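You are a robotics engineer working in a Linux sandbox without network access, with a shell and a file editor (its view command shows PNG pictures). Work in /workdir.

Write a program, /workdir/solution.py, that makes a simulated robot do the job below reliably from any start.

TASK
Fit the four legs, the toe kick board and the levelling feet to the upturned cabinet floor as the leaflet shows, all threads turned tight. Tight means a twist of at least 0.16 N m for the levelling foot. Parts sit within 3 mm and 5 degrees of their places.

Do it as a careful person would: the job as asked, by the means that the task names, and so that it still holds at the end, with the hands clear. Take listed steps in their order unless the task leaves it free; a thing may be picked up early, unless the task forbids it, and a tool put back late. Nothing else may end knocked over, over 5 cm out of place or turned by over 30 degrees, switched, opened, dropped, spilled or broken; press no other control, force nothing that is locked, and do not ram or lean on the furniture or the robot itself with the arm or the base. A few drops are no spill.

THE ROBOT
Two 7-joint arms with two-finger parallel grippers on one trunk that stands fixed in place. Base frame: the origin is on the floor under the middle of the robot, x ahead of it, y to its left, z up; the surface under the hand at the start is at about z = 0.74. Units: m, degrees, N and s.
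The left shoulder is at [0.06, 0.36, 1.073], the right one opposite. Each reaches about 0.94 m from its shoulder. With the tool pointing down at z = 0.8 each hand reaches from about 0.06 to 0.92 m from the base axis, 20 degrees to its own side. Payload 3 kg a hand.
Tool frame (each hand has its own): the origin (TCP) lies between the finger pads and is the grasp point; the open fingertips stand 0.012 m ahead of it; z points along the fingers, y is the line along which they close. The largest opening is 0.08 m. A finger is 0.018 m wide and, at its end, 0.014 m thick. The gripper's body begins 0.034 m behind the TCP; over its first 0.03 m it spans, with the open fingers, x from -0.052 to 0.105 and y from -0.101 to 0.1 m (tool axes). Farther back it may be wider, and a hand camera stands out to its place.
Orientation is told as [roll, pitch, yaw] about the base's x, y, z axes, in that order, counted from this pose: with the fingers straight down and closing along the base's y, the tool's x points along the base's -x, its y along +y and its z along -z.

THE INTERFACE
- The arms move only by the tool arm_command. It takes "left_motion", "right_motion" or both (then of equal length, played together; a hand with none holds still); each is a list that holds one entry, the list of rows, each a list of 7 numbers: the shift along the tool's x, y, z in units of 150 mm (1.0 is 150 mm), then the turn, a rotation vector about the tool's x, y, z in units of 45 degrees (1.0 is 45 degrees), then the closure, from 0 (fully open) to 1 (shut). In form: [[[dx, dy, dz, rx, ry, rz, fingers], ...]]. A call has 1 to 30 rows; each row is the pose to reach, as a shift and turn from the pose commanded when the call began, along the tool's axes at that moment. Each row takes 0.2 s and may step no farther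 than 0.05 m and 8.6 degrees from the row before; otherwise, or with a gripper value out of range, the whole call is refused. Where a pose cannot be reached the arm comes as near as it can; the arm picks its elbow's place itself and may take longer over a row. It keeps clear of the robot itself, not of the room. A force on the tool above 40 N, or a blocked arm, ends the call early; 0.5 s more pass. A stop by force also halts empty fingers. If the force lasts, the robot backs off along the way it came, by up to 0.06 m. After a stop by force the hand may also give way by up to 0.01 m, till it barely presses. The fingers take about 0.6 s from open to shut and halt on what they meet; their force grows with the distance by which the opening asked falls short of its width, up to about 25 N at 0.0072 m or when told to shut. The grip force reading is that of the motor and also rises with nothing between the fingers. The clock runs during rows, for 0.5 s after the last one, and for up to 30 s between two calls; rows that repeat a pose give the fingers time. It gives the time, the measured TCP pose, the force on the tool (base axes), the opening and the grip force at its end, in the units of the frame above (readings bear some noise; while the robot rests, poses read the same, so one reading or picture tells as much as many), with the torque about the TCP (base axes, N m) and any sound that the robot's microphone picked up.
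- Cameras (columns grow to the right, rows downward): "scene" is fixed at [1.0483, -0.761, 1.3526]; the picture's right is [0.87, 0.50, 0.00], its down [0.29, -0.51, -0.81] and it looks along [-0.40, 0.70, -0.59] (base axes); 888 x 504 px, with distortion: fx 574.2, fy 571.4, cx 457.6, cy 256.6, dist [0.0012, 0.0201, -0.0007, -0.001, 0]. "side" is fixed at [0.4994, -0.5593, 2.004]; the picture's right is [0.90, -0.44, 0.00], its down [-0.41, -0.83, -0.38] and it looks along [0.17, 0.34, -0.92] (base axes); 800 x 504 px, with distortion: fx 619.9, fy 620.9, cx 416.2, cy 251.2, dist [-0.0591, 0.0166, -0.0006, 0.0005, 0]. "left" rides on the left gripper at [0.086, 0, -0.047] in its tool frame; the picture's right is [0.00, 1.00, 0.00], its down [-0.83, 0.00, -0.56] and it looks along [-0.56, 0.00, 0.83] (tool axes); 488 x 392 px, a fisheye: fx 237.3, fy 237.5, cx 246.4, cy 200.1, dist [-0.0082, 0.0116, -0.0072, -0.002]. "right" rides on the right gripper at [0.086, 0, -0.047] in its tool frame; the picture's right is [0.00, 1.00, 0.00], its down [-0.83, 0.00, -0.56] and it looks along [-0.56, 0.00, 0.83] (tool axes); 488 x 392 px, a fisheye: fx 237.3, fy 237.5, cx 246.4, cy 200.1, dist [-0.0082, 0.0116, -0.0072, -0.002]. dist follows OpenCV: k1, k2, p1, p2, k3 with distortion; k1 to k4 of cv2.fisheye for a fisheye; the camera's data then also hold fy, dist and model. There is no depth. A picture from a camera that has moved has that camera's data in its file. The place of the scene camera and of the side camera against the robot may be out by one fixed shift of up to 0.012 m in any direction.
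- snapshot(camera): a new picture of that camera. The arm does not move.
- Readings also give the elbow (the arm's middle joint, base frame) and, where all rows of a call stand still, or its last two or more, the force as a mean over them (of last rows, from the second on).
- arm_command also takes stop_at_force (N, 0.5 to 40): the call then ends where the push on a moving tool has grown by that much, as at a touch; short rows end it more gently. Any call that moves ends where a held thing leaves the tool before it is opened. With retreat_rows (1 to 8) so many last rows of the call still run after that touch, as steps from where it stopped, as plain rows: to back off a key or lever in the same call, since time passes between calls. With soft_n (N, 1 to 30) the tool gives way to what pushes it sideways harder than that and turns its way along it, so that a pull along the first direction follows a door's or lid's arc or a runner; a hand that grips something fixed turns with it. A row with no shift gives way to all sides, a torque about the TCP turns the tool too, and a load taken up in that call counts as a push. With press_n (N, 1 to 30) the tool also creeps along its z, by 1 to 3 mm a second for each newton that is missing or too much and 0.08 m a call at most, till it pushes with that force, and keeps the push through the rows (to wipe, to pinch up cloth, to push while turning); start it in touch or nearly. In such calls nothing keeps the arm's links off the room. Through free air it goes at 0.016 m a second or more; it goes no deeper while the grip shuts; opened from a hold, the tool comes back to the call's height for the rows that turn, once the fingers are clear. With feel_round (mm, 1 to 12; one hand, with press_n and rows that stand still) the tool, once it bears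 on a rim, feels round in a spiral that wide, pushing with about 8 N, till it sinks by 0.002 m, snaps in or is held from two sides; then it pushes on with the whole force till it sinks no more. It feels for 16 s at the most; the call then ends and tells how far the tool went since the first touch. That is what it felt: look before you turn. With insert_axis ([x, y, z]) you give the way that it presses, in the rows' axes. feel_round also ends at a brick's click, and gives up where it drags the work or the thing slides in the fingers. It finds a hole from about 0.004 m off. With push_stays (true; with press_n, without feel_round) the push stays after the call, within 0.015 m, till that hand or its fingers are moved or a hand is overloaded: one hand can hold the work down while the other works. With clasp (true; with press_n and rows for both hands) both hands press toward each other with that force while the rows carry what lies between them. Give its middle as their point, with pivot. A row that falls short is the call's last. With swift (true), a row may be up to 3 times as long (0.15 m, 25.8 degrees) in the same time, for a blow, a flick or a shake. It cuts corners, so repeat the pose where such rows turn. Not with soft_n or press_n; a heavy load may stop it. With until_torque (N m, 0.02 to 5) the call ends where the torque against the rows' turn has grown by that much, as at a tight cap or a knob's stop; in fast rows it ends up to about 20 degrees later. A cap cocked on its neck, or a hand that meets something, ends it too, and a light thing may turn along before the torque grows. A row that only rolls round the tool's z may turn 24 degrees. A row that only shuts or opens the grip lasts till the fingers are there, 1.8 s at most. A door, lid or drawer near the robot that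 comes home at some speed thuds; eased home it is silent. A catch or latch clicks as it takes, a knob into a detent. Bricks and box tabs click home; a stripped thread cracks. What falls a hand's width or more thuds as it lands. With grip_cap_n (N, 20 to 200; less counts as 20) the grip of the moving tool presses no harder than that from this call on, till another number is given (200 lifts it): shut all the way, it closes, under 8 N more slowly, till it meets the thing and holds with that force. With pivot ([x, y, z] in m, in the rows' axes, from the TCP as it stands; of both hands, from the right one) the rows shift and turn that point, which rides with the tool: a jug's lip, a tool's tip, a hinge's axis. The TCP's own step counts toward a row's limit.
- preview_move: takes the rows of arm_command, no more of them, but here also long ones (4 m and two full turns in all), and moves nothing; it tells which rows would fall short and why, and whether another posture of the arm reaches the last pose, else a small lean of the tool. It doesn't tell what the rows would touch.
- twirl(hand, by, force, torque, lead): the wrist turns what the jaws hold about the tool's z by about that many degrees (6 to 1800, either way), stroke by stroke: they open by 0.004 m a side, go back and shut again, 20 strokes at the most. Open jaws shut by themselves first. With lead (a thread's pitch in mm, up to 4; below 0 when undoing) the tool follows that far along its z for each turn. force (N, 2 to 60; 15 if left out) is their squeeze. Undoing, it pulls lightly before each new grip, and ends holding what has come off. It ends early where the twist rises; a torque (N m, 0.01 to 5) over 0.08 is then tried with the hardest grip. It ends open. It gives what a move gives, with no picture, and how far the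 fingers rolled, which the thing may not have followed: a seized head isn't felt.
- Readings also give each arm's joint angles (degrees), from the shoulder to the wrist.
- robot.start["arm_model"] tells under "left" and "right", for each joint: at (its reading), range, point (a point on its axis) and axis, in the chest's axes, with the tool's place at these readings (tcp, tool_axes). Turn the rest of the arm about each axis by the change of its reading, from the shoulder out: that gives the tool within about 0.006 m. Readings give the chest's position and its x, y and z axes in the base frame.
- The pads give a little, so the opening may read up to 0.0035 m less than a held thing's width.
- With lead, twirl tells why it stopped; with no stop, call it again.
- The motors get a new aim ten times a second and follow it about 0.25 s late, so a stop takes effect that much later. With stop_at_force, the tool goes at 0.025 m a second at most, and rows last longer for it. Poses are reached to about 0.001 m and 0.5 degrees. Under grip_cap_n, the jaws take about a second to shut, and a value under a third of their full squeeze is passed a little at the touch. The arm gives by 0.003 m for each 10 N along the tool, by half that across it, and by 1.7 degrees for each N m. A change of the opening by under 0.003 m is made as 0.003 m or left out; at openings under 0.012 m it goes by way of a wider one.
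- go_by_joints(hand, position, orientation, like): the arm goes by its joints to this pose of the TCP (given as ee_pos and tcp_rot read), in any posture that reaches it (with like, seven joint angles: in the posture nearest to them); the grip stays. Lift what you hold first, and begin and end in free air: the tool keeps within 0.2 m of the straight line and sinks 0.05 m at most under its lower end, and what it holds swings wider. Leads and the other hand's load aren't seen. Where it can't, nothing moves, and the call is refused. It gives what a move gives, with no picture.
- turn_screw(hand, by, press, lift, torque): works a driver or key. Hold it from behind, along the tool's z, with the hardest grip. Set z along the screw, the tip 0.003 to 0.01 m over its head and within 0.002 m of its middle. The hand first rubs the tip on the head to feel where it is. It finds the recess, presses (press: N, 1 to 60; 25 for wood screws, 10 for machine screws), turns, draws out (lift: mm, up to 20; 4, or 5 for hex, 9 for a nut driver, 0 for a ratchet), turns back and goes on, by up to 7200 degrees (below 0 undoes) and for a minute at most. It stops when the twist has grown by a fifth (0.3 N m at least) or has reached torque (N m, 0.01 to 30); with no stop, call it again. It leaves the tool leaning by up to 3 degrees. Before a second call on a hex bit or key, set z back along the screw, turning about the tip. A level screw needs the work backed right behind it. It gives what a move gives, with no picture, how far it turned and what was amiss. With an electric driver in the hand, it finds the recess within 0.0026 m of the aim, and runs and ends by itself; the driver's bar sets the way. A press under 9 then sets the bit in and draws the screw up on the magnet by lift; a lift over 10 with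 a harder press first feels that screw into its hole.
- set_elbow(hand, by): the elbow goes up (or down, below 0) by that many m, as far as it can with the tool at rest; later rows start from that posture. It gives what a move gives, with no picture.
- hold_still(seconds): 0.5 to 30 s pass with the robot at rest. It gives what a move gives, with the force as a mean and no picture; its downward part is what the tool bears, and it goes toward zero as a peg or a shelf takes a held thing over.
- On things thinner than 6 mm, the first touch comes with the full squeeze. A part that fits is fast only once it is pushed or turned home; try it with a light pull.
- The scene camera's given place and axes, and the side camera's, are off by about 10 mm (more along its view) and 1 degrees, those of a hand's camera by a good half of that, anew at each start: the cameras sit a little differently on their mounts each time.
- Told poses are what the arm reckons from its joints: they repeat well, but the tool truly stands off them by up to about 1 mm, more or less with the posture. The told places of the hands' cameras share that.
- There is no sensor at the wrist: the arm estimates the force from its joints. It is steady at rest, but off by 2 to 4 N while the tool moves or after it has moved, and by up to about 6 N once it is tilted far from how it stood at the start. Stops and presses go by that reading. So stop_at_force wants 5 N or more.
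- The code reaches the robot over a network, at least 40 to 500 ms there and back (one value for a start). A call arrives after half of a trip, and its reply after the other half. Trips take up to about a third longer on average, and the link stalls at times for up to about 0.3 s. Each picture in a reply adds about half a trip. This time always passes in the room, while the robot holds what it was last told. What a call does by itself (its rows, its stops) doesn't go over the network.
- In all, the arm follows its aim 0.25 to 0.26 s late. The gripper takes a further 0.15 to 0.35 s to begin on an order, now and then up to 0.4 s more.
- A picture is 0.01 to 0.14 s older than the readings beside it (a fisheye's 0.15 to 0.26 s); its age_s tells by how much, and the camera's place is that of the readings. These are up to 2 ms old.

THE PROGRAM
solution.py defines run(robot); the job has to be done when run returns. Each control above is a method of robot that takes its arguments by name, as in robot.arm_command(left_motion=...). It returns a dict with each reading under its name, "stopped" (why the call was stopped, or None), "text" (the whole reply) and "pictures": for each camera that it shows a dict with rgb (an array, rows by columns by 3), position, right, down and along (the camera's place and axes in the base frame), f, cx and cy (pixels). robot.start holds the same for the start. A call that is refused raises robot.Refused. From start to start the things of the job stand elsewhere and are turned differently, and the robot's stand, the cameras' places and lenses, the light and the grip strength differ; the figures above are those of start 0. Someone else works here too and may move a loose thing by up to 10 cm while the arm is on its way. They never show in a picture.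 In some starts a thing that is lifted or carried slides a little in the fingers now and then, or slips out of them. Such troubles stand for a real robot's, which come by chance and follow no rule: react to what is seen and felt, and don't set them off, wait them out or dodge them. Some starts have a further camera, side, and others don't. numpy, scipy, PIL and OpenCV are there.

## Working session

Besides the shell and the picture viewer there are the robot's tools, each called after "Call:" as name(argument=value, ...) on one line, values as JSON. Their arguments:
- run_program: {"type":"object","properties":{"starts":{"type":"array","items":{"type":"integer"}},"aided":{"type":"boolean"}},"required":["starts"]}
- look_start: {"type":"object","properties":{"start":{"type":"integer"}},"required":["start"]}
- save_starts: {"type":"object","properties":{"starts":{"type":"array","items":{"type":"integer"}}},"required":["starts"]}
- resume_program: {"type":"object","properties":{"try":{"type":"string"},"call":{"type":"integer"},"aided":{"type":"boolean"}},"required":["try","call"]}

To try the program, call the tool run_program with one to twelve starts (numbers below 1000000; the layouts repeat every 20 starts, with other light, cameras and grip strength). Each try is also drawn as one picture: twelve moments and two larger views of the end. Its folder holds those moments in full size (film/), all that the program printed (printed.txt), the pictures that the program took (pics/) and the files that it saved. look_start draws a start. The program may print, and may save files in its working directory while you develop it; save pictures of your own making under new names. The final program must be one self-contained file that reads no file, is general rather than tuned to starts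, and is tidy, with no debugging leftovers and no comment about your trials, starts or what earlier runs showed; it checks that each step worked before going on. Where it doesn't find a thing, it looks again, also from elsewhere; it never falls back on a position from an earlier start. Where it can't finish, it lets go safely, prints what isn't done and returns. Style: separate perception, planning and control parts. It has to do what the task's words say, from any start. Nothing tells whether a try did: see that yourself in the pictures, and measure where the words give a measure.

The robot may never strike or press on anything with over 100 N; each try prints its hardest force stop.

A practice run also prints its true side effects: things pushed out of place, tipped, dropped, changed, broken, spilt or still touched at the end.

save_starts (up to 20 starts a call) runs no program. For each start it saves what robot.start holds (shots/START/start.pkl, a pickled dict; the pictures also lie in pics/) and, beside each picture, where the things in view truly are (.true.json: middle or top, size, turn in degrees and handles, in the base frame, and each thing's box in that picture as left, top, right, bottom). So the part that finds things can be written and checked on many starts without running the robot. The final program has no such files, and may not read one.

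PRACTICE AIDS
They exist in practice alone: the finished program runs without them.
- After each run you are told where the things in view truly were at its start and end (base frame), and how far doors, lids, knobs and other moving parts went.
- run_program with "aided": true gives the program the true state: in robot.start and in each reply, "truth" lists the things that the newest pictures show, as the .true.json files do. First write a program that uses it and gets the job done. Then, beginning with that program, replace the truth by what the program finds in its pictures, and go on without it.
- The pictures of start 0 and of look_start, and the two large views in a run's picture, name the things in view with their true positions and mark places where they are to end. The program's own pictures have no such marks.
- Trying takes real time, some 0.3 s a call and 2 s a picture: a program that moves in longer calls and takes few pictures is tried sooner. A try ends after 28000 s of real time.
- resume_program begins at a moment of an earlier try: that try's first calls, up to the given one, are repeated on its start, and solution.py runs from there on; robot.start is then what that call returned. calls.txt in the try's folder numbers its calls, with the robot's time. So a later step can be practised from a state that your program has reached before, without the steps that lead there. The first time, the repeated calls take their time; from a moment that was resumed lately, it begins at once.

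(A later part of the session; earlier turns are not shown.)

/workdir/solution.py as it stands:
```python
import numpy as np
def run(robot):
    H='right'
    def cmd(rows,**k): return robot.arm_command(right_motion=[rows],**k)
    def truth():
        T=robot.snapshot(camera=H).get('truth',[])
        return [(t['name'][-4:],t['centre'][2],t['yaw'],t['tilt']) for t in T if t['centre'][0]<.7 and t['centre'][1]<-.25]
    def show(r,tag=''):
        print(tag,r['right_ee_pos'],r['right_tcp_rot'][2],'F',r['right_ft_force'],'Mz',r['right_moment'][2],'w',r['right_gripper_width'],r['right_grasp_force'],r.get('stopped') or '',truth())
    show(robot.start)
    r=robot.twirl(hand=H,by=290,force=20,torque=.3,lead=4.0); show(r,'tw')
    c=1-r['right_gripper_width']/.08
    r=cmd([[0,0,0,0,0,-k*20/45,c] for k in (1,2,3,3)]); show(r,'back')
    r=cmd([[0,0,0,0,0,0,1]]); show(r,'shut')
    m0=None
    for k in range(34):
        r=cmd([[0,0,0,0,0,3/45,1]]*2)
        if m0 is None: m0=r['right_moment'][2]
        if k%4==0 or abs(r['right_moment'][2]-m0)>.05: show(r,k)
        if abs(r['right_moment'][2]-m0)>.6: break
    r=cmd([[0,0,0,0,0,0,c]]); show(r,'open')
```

```bash
cd /workdir && cat build.sh && ls
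```

```text
#!/bin/bash
# build.sh [final | hookfile]
cd /workdir
cat src/p*.py > solution.py
if [ "$1" != final ]; then if [ -n "$1" ]; then sed "/^#HOOK/r $1" debug.py >> solution.py; else cat debug.py >> solution.py; fi; fi
python -c "import solution" && rm -rf __pycache__
a_board.txt
a_foot.txt
a_leg.txt
brief.sh
build.sh
cal.pkl
cam.py
col.py
debug.py
dev.py
dims.pkl
dims.py
ev.py
ev2.py
ev3.py
exp1.py
exp2.py
exp3.py
exp4.py
exp5.py
exp6.py
final_candidate.py
final_candidate2.py
fit0.py
h_drop.py
h_flip.py
lg.py
mont.py
o1.txt
o2.txt
out.txt
pics
runs
shots
solution.py
src
src_bak1
src_bak2
src_bak3
src_bak4
src_bak5
start0
surv.py
t1.py
t10.py
t11.py
t12.py
t13.py
t14.py
t15.py
t16.py
t17.py
t18.py
t19.py
t2.py
t20.py
t21.py
t22.py
t23.py
t24.py
t25.py
t26.py
t27.py
t28.py
t29.py
t3.py
t30.py
t31.py
t31_base.txt
t31_new.txt
t32.py
t33.py
t4.py
t5.py
t6.py
t7.py
t8.py
t9.py
xlib.py
z.py
```

```bash
cd /workdir && cat src/p4_control.py
```

```text
# =============================================================================================
# Control
# =============================================================================================

SHIFT_UNIT, TURN_UNIT, ROWS_A_CALL, TURN_A_ROW = 0.15, 45.0, 22, 7.5
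# How far the tool goes in a row.
LONGEST_STEP, FREE_STEP, NEAR_STEP, FEELING_STEP, SLOW_STEP, CREEPING_STEP = 0.045, 0.035, 0.02, 0.01, 0.008, 0.002


class Mishap(Exception):
    """A step went wrong in a way that another look and another try may mend."""


def spaced(waypoints, step):
    """Evenly spaced poses along waypoints, from after the first to the last."""
    turns = [rotation_between(a, b) for a, b in zip(waypoints, waypoints[1:])]
    efforts = np.cumsum([0] + [max(distance(a, b) / step, np.linalg.norm(turned) / TURN_A_ROW, 1e-6)
                               for a, b, turned in zip(waypoints, waypoints[1:], turns)])
    poses = []
    for index in np.interp(np.linspace(0, efforts[-1], int(efforts[-1]) + 2)[1:], efforts, range(len(efforts))):
        k = min(int(index), len(turns) - 1)
        share = index - k
        pose = waypoints[k] @ turn(turns[k], share * np.linalg.norm(turns[k]))
        pose[:3, 3] += share * (waypoints[k + 1][:3, 3] - waypoints[k][:3, 3])
        poses.append(pose)
    return poses


class Arm:
    """One arm with its gripper and its camera, and the part that it holds."""

    def __init__(self, robot, name):
        self.robot, self.name = robot, name
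        self.reach = Reach(np.add(robot.start["chest position"], robot.start["arm_model"][name]["point"][0]))
        self.closure, self.load, self.hold, self.at_work = 0.0, None, None, False
        self._read(robot.start)
        self.camera = HandCamera(robot.start["pictures"][name], self.pose)

    def _read(self, reply):
        self.pose = shift(reply[self.name + "_ee_pos"])
        self.pose[:3, :3] = Rotation.from_euler("xyz", reply[self.name + "_tcp_rot"], degrees=True).as_matrix()
        self.pose = self.pose @ TOOL_DOWN
        self.opening, self.stopped = reply[self.name + "_gripper_width"], reply.get("stopped") or ""
        if self.load:
            self.load.pose = self.pose @ invert(self.hold)
            if "left the tool" in self.stopped or self.opening < 0.004:
                part, self.load = self.load, None
                part.lose()
                raise Mishap(f"the {part.kind} left the fingers")

    def _motion(self, poses):
        rows = [[*transform(invert(self.pose), pose[:3, 3]) / SHIFT_UNIT,
                 *rotation_between(self.pose, pose) / TURN_UNIT, self.closure] for pose in poses]
        return {self.name + "_motion": [np.array(rows).tolist()]}

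    def _call(self, control, **arguments):
        try:
            self._read(control(**arguments))
        except self.robot.Refused as refusal:
            raise Mishap(f"a call for the {self.name} arm was refused: {refusal}") from refusal

    def _command(self, poses, **options):
        """Goes along poses, by more rows to the first of them if the last call fell short."""
        poses = [*spaced([self.pose, poses[0]], LONGEST_STEP), *poses[1:]]
        self._call(self.robot.arm_command, **self._motion(poses), **options)

    def can_follow(self, waypoints):
        try:
            return "short" not in self.robot.preview_move(**self._motion(waypoints))["text"]
        except self.robot.Refused:
            return False

    def follow(self, stretches):
        """Goes through free air along stretches, each some waypoints and a step, and comes to rest."""
        poses = [self.pose]
        for waypoints, step in stretches:
            poses += spaced([poses[-1], *waypoints], step)
        poses = poses[1:] + poses[-1:] * 3
        for part in np.array_split(poses, -(-len(poses) // ROWS_A_CALL)):
            self._command(part)
            if self.stopped:
                self.at_work = True
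                raise Mishap(f"the {self.name} arm was stopped: {self.stopped}")

    def go(self, goal, step=NEAR_STEP):
        self.follow([([goal], step)])

    def feel_toward(self, waypoints, force, step=FEELING_STEP):
        """Goes slowly along waypoints till the push grows by a force.  Returns whether it got there."""
        poses = spaced([self.pose, *waypoints], step)
        for part in np.array_split(poses + poses[-1:], -(-len(poses) // ROWS_A_CALL)):
            self._command(part, stop_at_force=force)
            if self.stopped:
                return False
        return True

    def feel_for_hole(self, force):
        """Presses the held part down on a rim and feels round for the hole."""
        self._command([self.pose] * 3, press_n=force, feel_round=4, insert_axis=list(-self.pose[2, :3]))

    def press_toward(self, goal, force):
        """Goes slowly to a pose while it keeps pressing down with a force."""
        self._command(spaced([self.pose, goal], 0.004), press_n=force, insert_axis=list(-self.pose[2, :3]))

    def wait(self, seconds):
        self._call(self.robot.hold_still, seconds=seconds)

    def aim_opening(self, width):
        """Sets the opening that the fingers go to with the next motion."""
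        self.closure = float(np.clip(1 - width / FULL_OPENING, 0, 1))

    def coming_opening(self):
        """The opening that the fingers will have on the next motion."""
        return self.opening if self.load else (1 - self.closure) * FULL_OPENING

    def shut(self):
        """Shuts the fingers.  Returns whether something is between them."""
        self.aim_opening(0)
        self._command([self.pose])
        return self.opening > 0.006

    def take(self, part, hold):
        self.load, self.hold, part.place = part, hold, None

    def release(self, width=FULL_OPENING):
        self.load = None
        self.aim_opening(width)
        self._command([self.pose])

    def twirl(self, degrees, torque):
        """Screws in what is between the fingers.  Returns whether the twist rose to the torque."""
        lead = 1000 * THREAD_PITCH * float(np.sign(degrees))
        self._call(self.robot.twirl, hand=self.name, by=degrees, force=20, torque=torque, lead=lead)
        self.aim_opening(self.opening)
        return "torque" in self.stopped

    def look(self):
        view = View(self.camera, self.robot.snapshot(camera=self.name)["pictures"][self.name], self.opening)
        self.pose = view.told_tool
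        if self.load:
            self.load.pose = self.pose @ invert(self.hold)
        return view
```

```bash
cd /workdir && cat src/p5_job.py
```

```text
# =============================================================================================
# The job
# =============================================================================================

TIGHTENING_TORQUE = 0.3
MOST_STEPS = 90
SEARCH_SPOTS = [(0.72, -0.2), (0.72, 0.1), (0.72, -0.5), (0.72, 0.35), (0.88, -0.3), (0.88, 0.2), (0.7, -0.7)]


class CannotGoOn(Exception):
    """The job cannot be finished."""


class Job:
    """The leaflet's steps: the legs, the board, the feet."""

    def __init__(self, robot):
        self.arms = [Arm(robot, "right"), Arm(robot, "left")]
        self.scene = Scene()
        self.planner = Planner(self.scene, self.arms)
        self.working_place, self.tight, self.passed, self.redone = None, set(), set(), Counter()

    def do(self):
        """Takes one step after the other, each chosen from how things stand after the last."""
        for _ in range(MOST_STEPS):
            try:
                if not self.step():
                    return
            except Mishap as mishap:
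                print("Trying again:", mishap)
        raise CannotGoOn("too much went wrong")

    def step(self):
        """Does what is to be done next.  Returns False when there is nothing left."""
        scene = self.scene
        for arm in self.arms:
            self.free(arm)
        if self.working_place is None:
            self.survey()
        if scene.board.lost:
            self.passed.clear()  # its fall may have knocked a leg askew
        while scene.lost:
            self.find(min(scene.lost, key=scene.things.index))
        for kind, parts in scene.stages.items():
            if any(part.place is None for part in parts):
                self.move_one_of(scene.loose(kind))
                return True
        for kind, parts in scene.stages.items():
            slack = [part for part in parts if kind == "foot" and part not in self.tight]
            if (scene.loose(kind) or slack) and not self.planner.is_handy(self.working_place.pose()):
                self.draw_floor()
            elif scene.loose(kind):
                self.move_one_of(scene.loose(kind))
            elif slack:
                self.tighten(slack[0])
            elif not self.passed >= set(parts):
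                self.inspect(parts)
            else:
                continue
            return True
        return False

    def move_one_of(self, parts):
        move = self.first_possible(self.planner.next_moves(parts))
        self.passed -= {move.part, *parts}
        self.tight -= {move.part, *parts}
        if isinstance(move, Drag):
            self.drag(move)
        else:
            self.carry(move)

    def stand_clear(self):
        """Leaves both hands empty and away from the work."""
        for _ in range(3):
            try:
                for arm in self.arms:
                    self.free(arm)
                self.make_way()
                return
            except Mishap as mishap:
                print("While drawing back:", mishap)

    def left_to_do(self):
        """In words, what has not been done."""
        counts = Counter(part.kind for parts in self.scene.stages.values() for part in parts
                         if part.lost or part not in self.passed)
        return ", ".join(f"{count} x {kind}" for kind, count in counts.items())

    # ---- Getting about

    def travel(self, arm, goal):
        """Takes an arm to a pose over whatever is in the way, the other arm being out of its way."""
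        self.make_way(arm)
        self.pass_over(arm, goal)

    def pass_over(self, arm, goal):
        obstacles, opening = Obstacles(self.scene.known(arm.load)), arm.coming_opening()
        if not obstacles.admit(arm.reach, goal, opening):
            raise Mishap(f"there is no room where the {arm.name} hand was to go")
        crossing = route(arm.reach, arm.pose, goal, opening, obstacles, arm.load)
        step = NEAR_STEP if arm.load else FREE_STEP
        arm.follow([(crossing[:1], NEAR_STEP), (crossing, step), ([goal], NEAR_STEP)])

    def make_way(self, arm=None):
        for other in self.arms:
            if other is not arm and distance(other.pose, other.reach.rest) > 0.02:
                self.pass_over(other, other.reach.rest)

    def nearest_arm(self, position):
        return max(self.arms, key=lambda arm: arm.reach.spare(tool_at([*position[:2], 0.9])))

    def first_possible(self, moves):
        """The first of some moves whose poses the arm says that it reaches."""
        for move in moves:
            arm = move.arm
            self.make_way(arm)
            stops = [arm.pose, raised(move.start, HOVER), move.start, raised(move.end, HOVER), move.end]
            if arm.can_follow([pose for a, b in zip(stops, stops[1:]) for pose in arm.reach.between(a, b, 6)[1:]]):
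                return move
            self.planner.failed_tools.append(move.start)
        raise CannotGoOn("a part lies where no hand can take it")

    # ---- Looking

    def look(self, arm):
        self.scene.views.append(arm.look())
        return self.scene.views[-1]

    def look_around(self, spot, arm=None):
        arm, views = arm or self.nearest_arm(spot), []
        arm.aim_opening(FULL_OPENING)
        for pose in arm.reach.vantages(spot):
            self.travel(arm, pose)
            views.append(self.look(arm))
        return views

    def survey(self):
        """Finds out how each camera sits on its hand, and where everything is."""
        scene = self.scene
        views = [view for arm in self.arms for view in self.calibrate(arm)]
        for thing in (scene.rack, scene.board):
            scene.search(views, thing)
            thing.lose()
        views = self.find(scene.rack)
        scene.take_stock(views, scene.legs)
        scene.take_stock(views, scene.feet)
        views = self.find(scene.board)
        if not scene.search(views, scene.holder, [standing("holder", scene.board.pose)]):
            self.find(scene.holder)
        scene.note_place(scene.board)
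        self.working_place = self.planner.working_place()
        if self.working_place is None:
            raise CannotGoOn("there is no room for the cabinet floor within reach")

    def calibrate(self, arm):
        floor = self.scene.floor
        for spot in ([] if floor.pose is None else [floor.pose[:2, 3]]) + SEARCH_SPOTS:
            views = self.look_around(spot, arm)
            if self.scene.search(views, floor, camera=arm.camera):
                return views
        raise CannotGoOn("the cabinet floor is not to be seen")

    def find(self, thing):
        """Looks for a thing where it was last, then all over the table.  Returns the views that show it."""
        scene, spots = self.scene, list(SEARCH_SPOTS)
        guesses = [place.pose() for place in scene.free_places(thing.kind)]
        if thing.pose is not None:
            last = thing.pose[:2, 3]
            spots = [last] + sorted(spots, key=lambda spot: np.linalg.norm(spot - last))
            guesses.append(thing.pose)
        for spot in spots:
            views = self.look_around(spot)
            for other in (scene.floor, scene.rack):
                if other in scene.known(thing):
                    scene.refit(views, other, CLEARLY_SEEN)
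            if not scene.search(views, thing, guesses):
                continue
            if np.linalg.norm(thing.pose[:2, 3] - spot) > 0.08:
                views = self.look_around(thing.pose[:2, 3])
                if not scene.search(views, thing, [thing.pose]):
                    thing.lose()
                    continue
            scene.note_place(thing)
            return views
        raise CannotGoOn(f"a {thing.kind} is not to be found")

    def confirm(self, view, thing):
        """Corrects the poses of a thing and of what it sits on.  What isn't there counts as lost."""
        for checked in dict.fromkeys([thing.root, thing]):
            if self.scene.is_missing(view, checked):
                place = checked.place
                checked.lose()
                if place and place.base:
                    self.confirm(view, place.base)
                raise Mishap(f"the {checked.kind} is not where it was")

    def inspect(self, parts):
        """Looks at some parts from several sides.  What doesn't sit true is to be done again."""
        scene = self.scene
        views = self.look_around(scene.floor.pose[:2, 3])
        if not scene.refit(views, scene.floor):
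            scene.floor.lose()
            return
        for part in parts:
            if not scene.refit(views, part):
                part.lose()
            elif scene.misfit(part) < 0.7 + 0.15 * self.redone[part]:
                self.passed.add(part)
            else:
                self.redone[part] += 1
                self.tight.discard(part)
                if part.kind != "foot":
                    part.place = None

    # ---- Taking and letting go

    def grasp(self, move):
        """Hovers over a thing, looks where it is now, goes down around it and shuts the fingers.

        Returns the hold: where the tool then is against the thing.
        """
        arm, part, approach = move.arm, move.part, move.grasp.approach
        arm.aim_opening(move.grasp.opening)
        self.travel(arm, raised(part.pose @ approach, HOVER))
        for _ in range(3):
            before = part.pose
            self.confirm(self.look(arm), part)
            goal = clear_over(part.place.base, part.pose @ approach) if part.place else part.pose @ approach
            arm.go(raised(goal, HOVER))
            if distance(before, part.pose) < 0.005:
                break
        arm.at_work = True
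        step = FEELING_STEP if part.place or part is self.scene.floor else CREEPING_STEP
        there = any(arm.feel_toward([goal], force, step) for force in (10, 12)) or distance(arm.pose, goal) < 0.006
        hold = invert(part.pose) @ arm.pose if approach is move.grasp.hold else move.grasp.hold
        if not (there and arm.shut()):
            self.planner.failed_tools.append(goal)
            part.lose()
            raise Mishap(f"the fingers did not get round the {part.kind}")
        return hold

    def let_go(self, arm):
        """Opens the fingers and draws back."""
        arm.release(min(arm.opening + FINGER_ROOM, FULL_OPENING))
        arm.go(raised(arm.pose, HOVER))
        arm.at_work = False

    def free(self, arm):
        """After a mishap: gets rid of what a hand still holds in the best way that works, and draws back."""
        for way in (self.put_back, self.put_aside, self.set_down):
            try:
                if arm.load:
                    way(arm)
            except Mishap as mishap:
                print("Trying another way:", mishap)
        if arm.at_work:
            self.let_go(arm)

    def put_back(self, arm):
        self.check_hold(arm, self.look(arm))
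        self.put(self.planner.moves(arm.load, self.scene.free(self.scene.stands[arm.load.kind])))

    def put_aside(self, arm):
        self.put(self.planner.moves(arm.load, self.planner.places_aside(arm.load)))

    def set_down(self, arm, height=TABLE_Z + FINGERTIP):
        """Lowers a held part till it rests on something or the tool is at a height, and lets go."""
        arm.load.lose()
        goal = raised(arm.pose, height - arm.pose[2, 3])
        if not arm.feel_toward([goal], 8, CREEPING_STEP):
            arm.feel_toward([goal], 6, CREEPING_STEP)
        self.let_go(arm)

    # ---- The floor

    def draw_floor(self):
        """Draws the floor to where the hands can work straight down at all four sockets."""
        floor = self.scene.floor
        move = self.first_possible(self.planner.moves(floor, [self.working_place], grasps=floor_grasps(self.scene)))
        arm, hold = move.arm, self.grasp(move)
        arm.feel_toward([pose @ hold for pose in spaced([floor.pose, move.place.pose()], 0.01)], 25)
        self.scene.move(floor, arm.pose @ invert(hold))
        self.let_go(arm)
        self.confirm(self.look(arm), floor)

    # ---- Carrying a part to its place

    def carry(self, move):
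        arm, part = move.arm, move.part
        astray = part.place is None
        depth = 0.02 if astray else part.place.depth
        arm.take(part, self.grasp(move))
        arm.go(raised(arm.pose, depth + 0.015), SLOW_STEP)
        if not move.place.base:
            self.lay_down(move)
            return
        view = self.look(arm)
        if part.kind == "board" and astray:
            self.scene.refit_way_up(view, part)
        self.check_hold(arm, view, spigot=True)
        self.put(itertools.chain(self.planner.moves(part, [move.place]), self.planner.next_moves([part])))

    def put(self, moves):
        """Puts down a held part by the first of some moves."""
        move = next(moves, None)
        if move is None:
            raise Mishap("there is no way to put the part down as it is held")
        try:
            (self.insert if move.place.base else self.lay_down)(move)
        except Mishap:
            if move.arm.load:
                self.planner.failed_tools.append(move.end)
            raise

    def lay_down(self, move):
        goal = move.place.pose(move.yaw) @ move.arm.hold
        self.travel(move.arm, raised(goal, 0.035))
        self.set_down(move.arm, goal[2, 3] - 0.001)

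    def drag(self, drag):
        """Draws a part out of a corner with the fingertips pressed on top of it."""
        arm = drag.arm
        arm.aim_opening(CRADLE_OPENING)
        self.planner.failed_tools.append(drag.start)
        self.travel(arm, raised(drag.start, 0.03))
        drag.part.lose()
        arm.at_work = True
        arm.feel_toward([raised(drag.start, -0.005)], 8, CREEPING_STEP)
        arm.press_toward(shift(drag.end[:3, 3] - drag.start[:3, 3]) @ arm.pose, 7)
        arm.go(raised(arm.pose, HOVER))
        arm.at_work = False

    def check_hold(self, arm, view, spigot=False):
        """Sees how the part lies in the fingers now."""
        part = arm.load
        if not self.scene.refit_held(view, part):
            arm.wait(0.5)
            raise Mishap(f"the {part.kind} does not lie in the fingers as it should")
        if spigot and part.kind == "leg":
            self.scene.refit_spigot([view], part, WELL_SEEN)
        arm.hold = invert(part.pose) @ arm.pose

    def insert(self, move):
        """Lines a held part up over its place by sight, pushes it home and lets go."""
        arm, part, place = move.arm, move.part, move.place

        def above(height, twist=0, veers=0):
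            return raised(place.pose(move.yaw + twist), height) @ np.linalg.matrix_power(place.veer, veers) @ arm.hold

        def line_up(height):
            view = self.look(arm)
            self.check_hold(arm, view)
            self.confirm(view, place.base.root)
            if place.base.place:
                self.scene.refit([view], place.base, CLEARLY_SEEN)
            arm.go(above(height))

        def height():
            return part.pose[2, 3] - place.pose()[2, 3]

        def push(goal):
            return arm.feel_toward([goal], 10) or arm.feel_toward([goal], 14)

        self.travel(arm, above(place.depth + 0.03))
        line_up(place.depth + 0.006)
        for attempt in range(4):
            line_up(place.depth + 0.003)
            for twist in self.planner.twists(move):
                if twist:
                    arm.go(above(height() + 0.003, twist), SLOW_STEP)
                push(above(0.007, twist))
                if height() < 0.009:
                    break
            if attempt and height() > place.depth - 0.003:
                arm.feel_for_hole(12)
            if height() < place.depth - 0.003:
                push(above(0.007, twist, 1 + attempt // 2))
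                push(above(-0.002, twist, 1 + attempt // 2))
            self.check_hold(arm, self.look(arm))
            if height() < 0.0012 + 0.001 * attempt:
                break
            arm.go(above(place.depth + 0.006), SLOW_STEP)
        else:
            place.base.root.lose()
            raise Mishap(f"the {part.kind} would not go in")
        if part.kind == "board":
            arm.feel_toward([above(height() + 0.001)], 10)
        part.place = place
        self.let_go(arm)
        self.confirm(self.look(arm), part)

    # ---- Tightening

    def tighten(self, foot):
        """Turns a foot till the twist rises, with the hand on the axis of the leg's socket."""
        arm = self.nearest_arm(foot.pose[:3, 3])

        def on_top():
            seat = self.scene.true_seat(foot)
            top = raised(seat, max(foot.pose[2, 3] - seat[2, 3], 0) + FOOT_THICKNESS)[:3, 3]
            return tool_at(top, arm.reach.heading(top))

        arm.aim_opening(2 * FOOT_RADIUS + FINGER_ROOM)
        self.travel(arm, raised(on_top(), 0.04))
        self.confirm(self.look(arm), foot)
        goal = on_top()
        arm.go(raised(goal, 0.02))
        arm.at_work = True
        if not (arm.feel_toward([goal], 10) or arm.feel_toward([goal], 12)):
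            raise Mishap("the fingers did not get round the foot")
        for _ in range(3):
            if arm.twirl(720, TIGHTENING_TORQUE):
                self.tight.add(foot)
                break
        foot.pose = raised(foot.pose, self.scene.true_seat(foot)[2, 3] - foot.pose[2, 3])
        arm.go(raised(arm.pose, 0.04))
        arm.at_work = False
        self.confirm(self.look(arm), foot)


def run(robot):
    job = Job(robot)
    try:
        job.do()
    except CannotGoOn as reason:
        print(f"Not done, since {reason}: {job.left_to_do()}")
    job.stand_clear()
```

```bash
cd /workdir && cat solution.py | head -80; wc solution.py; cat src/p1_model.py
```

```text
import numpy as np
def run(robot):
    H='right'
    def cmd(rows,**k): return robot.arm_command(right_motion=[rows],**k)
    def truth():
        T=robot.snapshot(camera=H).get('truth',[])
        return [(t['name'][-4:],t['centre'][2],t['yaw'],t['tilt']) for t in T if t['centre'][0]<.7 and t['centre'][1]<-.25]
    def show(r,tag=''):
        print(tag,r['right_ee_pos'],r['right_tcp_rot'][2],'F',r['right_ft_force'],'Mz',r['right_moment'][2],'w',r['right_gripper_width'],r['right_grasp_force'],r.get('stopped') or '',truth())
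    show(robot.start)
    r=robot.twirl(hand=H,by=290,force=20,torque=.3,lead=4.0); show(r,'tw')
    c=1-r['right_gripper_width']/.08
    r=cmd([[0,0,0,0,0,-k*20/45,c] for k in (1,2,3,3)]); show(r,'back')
    r=cmd([[0,0,0,0,0,0,1]]); show(r,'shut')
    m0=None
    for k in range(34):
        r=cmd([[0,0,0,0,0,3/45,1]]*2)
        if m0 is None: m0=r['right_moment'][2]
        if k%4==0 or abs(r['right_moment'][2]-m0)>.05: show(r,k)
        if abs(r['right_moment'][2]-m0)>.6: break
    r=cmd([[0,0,0,0,0,0,c]]); show(r,'open')
  21   62 1061 solution.py
"""Fits four legs, the toe kick board and four levelling feet to an upturned cabinet floor.

The file has five parts: the shapes of the things, perception (hand cameras), planning (grasps
and paths), control (the arms) and the job itself.  Units are metres, degrees and newtons; a
pose is a 4 x 4 matrix in the base frame.
"""
import itertools
from collections import Counter, deque, namedtuple

import cv2
import numpy as np
from scipy.ndimage import maximum_filter1d
from scipy.optimize import linear_sum_assignment
from scipy.spatial.transform import Rotation

# =============================================================================================
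# Geometry and the shapes of the things
# =============================================================================================

X, Y, Z = np.eye(3)


def unit(v):
    return v / np.maximum(np.linalg.norm(v, axis=-1, keepdims=True), 1e-12)


def wrap(degrees, period=360.0):
    return (degrees + period / 2) % period - period / 2


def angle_between(a, b):
    return np.degrees(np.arccos(np.clip(np.sum(unit(a) * unit(b), axis=-1), -1, 1)))


def turn(axis, degrees):
    """The pose that turns about an axis through the origin."""
    pose = np.eye(4)
    pose[:3, :3] = Rotation.from_rotvec(np.radians(degrees) * unit(np.asarray(axis, float))).as_matrix()
    return pose


def shift(*vector):
    pose = np.eye(4)
    pose[:3, 3] = np.ravel(vector)
    return pose


def upright(position, yaw=0.0):
    return shift(position) @ turn(Z, yaw)


def raised(pose, metres):
    return shift(0, 0, metres) @ pose


def yaw_of(pose):
    return np.degrees(np.arctan2(pose[1, 0] - pose[0, 1], pose[0, 0] + pose[1, 1]))


def tilt_of(pose):
    return angle_between(pose[:3, 2], Z)


def transform(pose, points):
    return np.asarray(points) @ pose[:3, :3].T + pose[:3, 3]


def invert(pose):
    inverse = np.eye(4)
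    inverse[:3, :3] = pose[:3, :3].T
    inverse[:3, 3] = -pose[:3, :3].T @ pose[:3, 3]
    return inverse


def distance(a, b):
    return np.linalg.norm(a[:3, 3] - b[:3, 3])


def rotation_between(a, b):
    """The turn from pose a to pose b, as a rotation vector in degrees along a's axes."""
    return Rotation.from_matrix(a[:3, :3].T @ b[:3, :3]).as_rotvec(degrees=True)


# A solid is a box or an upright cylinder in its thing's frame.
Solid = namedtuple("Solid", "round centre half colour")


def box(colour, x, y, z):
    low, high = np.sort([x, y, z], axis=1).T
    return Solid(False, (low + high) / 2, (high - low) / 2, colour)


def cylinder(colour, radius, z, at=(0.0, 0.0)):
    return Solid(True, np.array([*at, np.mean(z)]), np.array([radius, radius, (z[1] - z[0]) / 2]), colour)


def span(middle, width):
    return middle - width / 2, middle + width / 2


TABLE_Z = 0.74
FLOOR_THICKNESS, SOCKET_HEIGHT, SOCKET_WIDTH = 0.018, 0.022, 0.036
SOCKETS = [(0.105, 0.075), (-0.105, 0.075), (0.105, -0.075), (-0.105, -0.075)]
LEG_RADIUS, LEG_HEIGHT, SPIGOT_LENGTH = 0.0169, 0.073, 0.017
FOOT_RADIUS, FOOT_THICKNESS, STUD_RADIUS, STUD_LENGTH = 0.025, 0.013, 0.0103, 0.024
THREAD_LENGTH, THREAD_PITCH = 0.012, 0.004
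BOARD_HEIGHT = 0.092
RING_OFFSET, RING_RADIUS, RING_Z = 0.040, 0.0214, (-0.006, 0.010)
RACK_HEIGHT, HOLDER_HEIGHT, HOLDER_SEAT = 0.030, 0.032, 0.008
RACK_HOLES = list(itertools.product((-0.105, -0.035, 0.035, 0.105), (-0.035, 0.035)))
SKIN = 0.0002

# Origins: the floor's and the rack's at the middle of the top face, a leg's at its shoulder,
# a foot's under its disc, the board's in the middle of its plate, the holder's on the table.
# An opening is a dark skin on the face that it is in.
SHAPES = {
    "floor": [box("wood", span(0, 0.3034), span(0, 0.259), (-FLOOR_THICKNESS, 0))] + [
        solid for x, y in SOCKETS for solid in (
            cylinder("black", 0.034, (0, 0.0033), (x, y)),
            box("black", span(x, SOCKET_WIDTH), span(y, SOCKET_WIDTH), (0, 0.0205)),
            box("hollow", span(x, 0.0227), span(y, 0.0227), span(0.0205, SKIN)))],
    "rack": [box("oak", span(0, 0.28), span(0, 0.14), (-RACK_HEIGHT, 0))] + [
        cylinder("hole", 0.012, span(0, SKIN), at) for at in RACK_HOLES],
    "holder": [box("oak", span(x, 0.04), (0.007 * side, 0.0395 * side), (0, HOLDER_HEIGHT))
               for x in (-0.06, 0.06) for side in (-1, 1)],
    "leg": [cylinder("black", LEG_RADIUS, (0, LEG_HEIGHT)),
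            box("black", span(0, 0.0208), span(0, 0.0208), (-SPIGOT_LENGTH, 0)),
            cylinder("hollow", 0.0109, span(LEG_HEIGHT, SKIN))],
    "foot": [cylinder("grey", FOOT_RADIUS, (0.0013, FOOT_THICKNESS)),
             cylinder("grey", STUD_RADIUS, (-0.0215, 0.0013))],
    "board": [box("wood", span(0, 0.3037), span(0, 0.0117), span(0, 0.0914))] + [
        solid for x in (-0.105, 0.105) for solid in (
            cylinder("black", RING_RADIUS, RING_Z, (x, -RING_OFFSET)),
            box("black", span(x, 0.017), (-0.021, -0.006), RING_Z),
            box("black", span(x, 0.039), (-0.009, -0.006), span(np.mean(RING_Z), 0.029)))],
}
# Swung out about its upper edge, the board gets its lower edge past the flanges of the sockets.
BOARD_VEER = shift(0, 0, BOARD_HEIGHT / 2) @ turn(X, 1.5) @ shift(0, 0, -BOARD_HEIGHT / 2)
STANDING_HEIGHT = {"floor": TABLE_Z + FLOOR_THICKNESS, "rack": TABLE_Z + RACK_HEIGHT, "holder": TABLE_Z}
LYING_TILT = {"leg": 90, "foot": 56}

FULL_OPENING, FINGERTIP = 0.08, 0.012
TOOL_DOWN = turn(Y, 180)


def finger_solids(opening):
    """The fingers in the tool frame."""
    return [solid for side in (-1, 1) for solid in (
        box("gripper", span(0, 0.018), (side * opening / 2, side * (opening / 2 + 0.014)), (-0.012, FINGERTIP)),
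        box("gripper", span(0, 0.022), (side * (opening / 2 + 0.002), side * (opening / 2 + 0.026)),
            (-0.036, -0.008)))]


HAND_SOLIDS = [box("gripper", span(0, 0.04), span(0, 0.204), (-0.06, -0.034)),
               box("gripper", span(0, 0.064), span(0, 0.204), (-0.11, -0.055)),
               box("gripper", (0.03, 0.105), span(0, 0.05), (-0.09, -0.034)),
               cylinder("gripper", 0.052, (-0.26, -0.06))]


class Thing:
    """A rigid thing, the pose that it is believed to have and the place that it sits in.

    A thing that is lost keeps the pose that it had last, if any.
    """

    def __init__(self, kind, pose=None, solids=None, place=None):
        self.kind, self.pose, self.solids, self.place = kind, pose, solids or SHAPES[kind], place
        self.lost = pose is None

    def at(self, pose, place=None):
        return Thing(self.kind, pose, self.solids, place)

    def lose(self):
        self.lost, self.place = True, None

    @property
    def root(self):
        """The thing on the table that this one sits on, directly or not; else itself."""
        return self.place.base.root if self.place and self.place.base else self


class Place:
    """A seat for a part on some thing (None: the table).

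    The part fits it at each of the yaws, and sinks by the depth from the first touch to the seat.
    The veer is a small change of its pose on the last of that way.
    """

    def __init__(self, base, offset, yaws=(0,), depth=0.0, veer=np.eye(4)):
        self.base, self.offset, self.yaws, self.depth, self.veer = base, offset, yaws, depth, veer

    def pose(self, yaw=0.0):
        return (self.base.pose if self.base else np.eye(4)) @ self.offset @ turn(Z, yaw)


def signed_distance(solid, points):
    """The distance from points, given in its thing's frame, to a solid; below 0 inside."""
    local = points - solid.centre
    if solid.round:
        gap = np.stack([np.hypot(local[..., 0], local[..., 1]) - solid.half[0],
                        np.abs(local[..., 2]) - solid.half[2]], axis=-1)
    else:
        gap = np.abs(local) - solid.half
    return np.linalg.norm(np.maximum(gap, 0), axis=-1) + np.minimum(gap.max(axis=-1), 0)


def surface_points(solids, spacing):
    """Points spread over the surfaces of some solids."""
    points = []
    for solid in solids:
        steps = [np.linspace(-1, 1, max(2, int(np.ceil(2 * h / spacing)) + 1)) for h in solid.half]
        grid = np.array(list(itertools.product(*steps)))
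        grid = grid[np.abs(grid).max(axis=1) == 1]
        if solid.round:
            grid[:, :2] = unit(grid[:, :2]) * np.abs(grid[:, :2]).max(axis=1, keepdims=True)
        points.append(solid.centre + grid * solid.half)
    return np.vstack(points)


SURFACES = {kind: surface_points([solid for solid in solids if solid.half.min() > SKIN], 0.008)
            for kind, solids in SHAPES.items()}


def gap_to(things, points):
    """The distance from the nearest of some points to the table or to one of the things."""
    return min([points[:, 2].min() - TABLE_Z] + [signed_distance(solid, transform(invert(thing.pose), points)).min()
                                                 for thing in things for solid in thing.solids])
```

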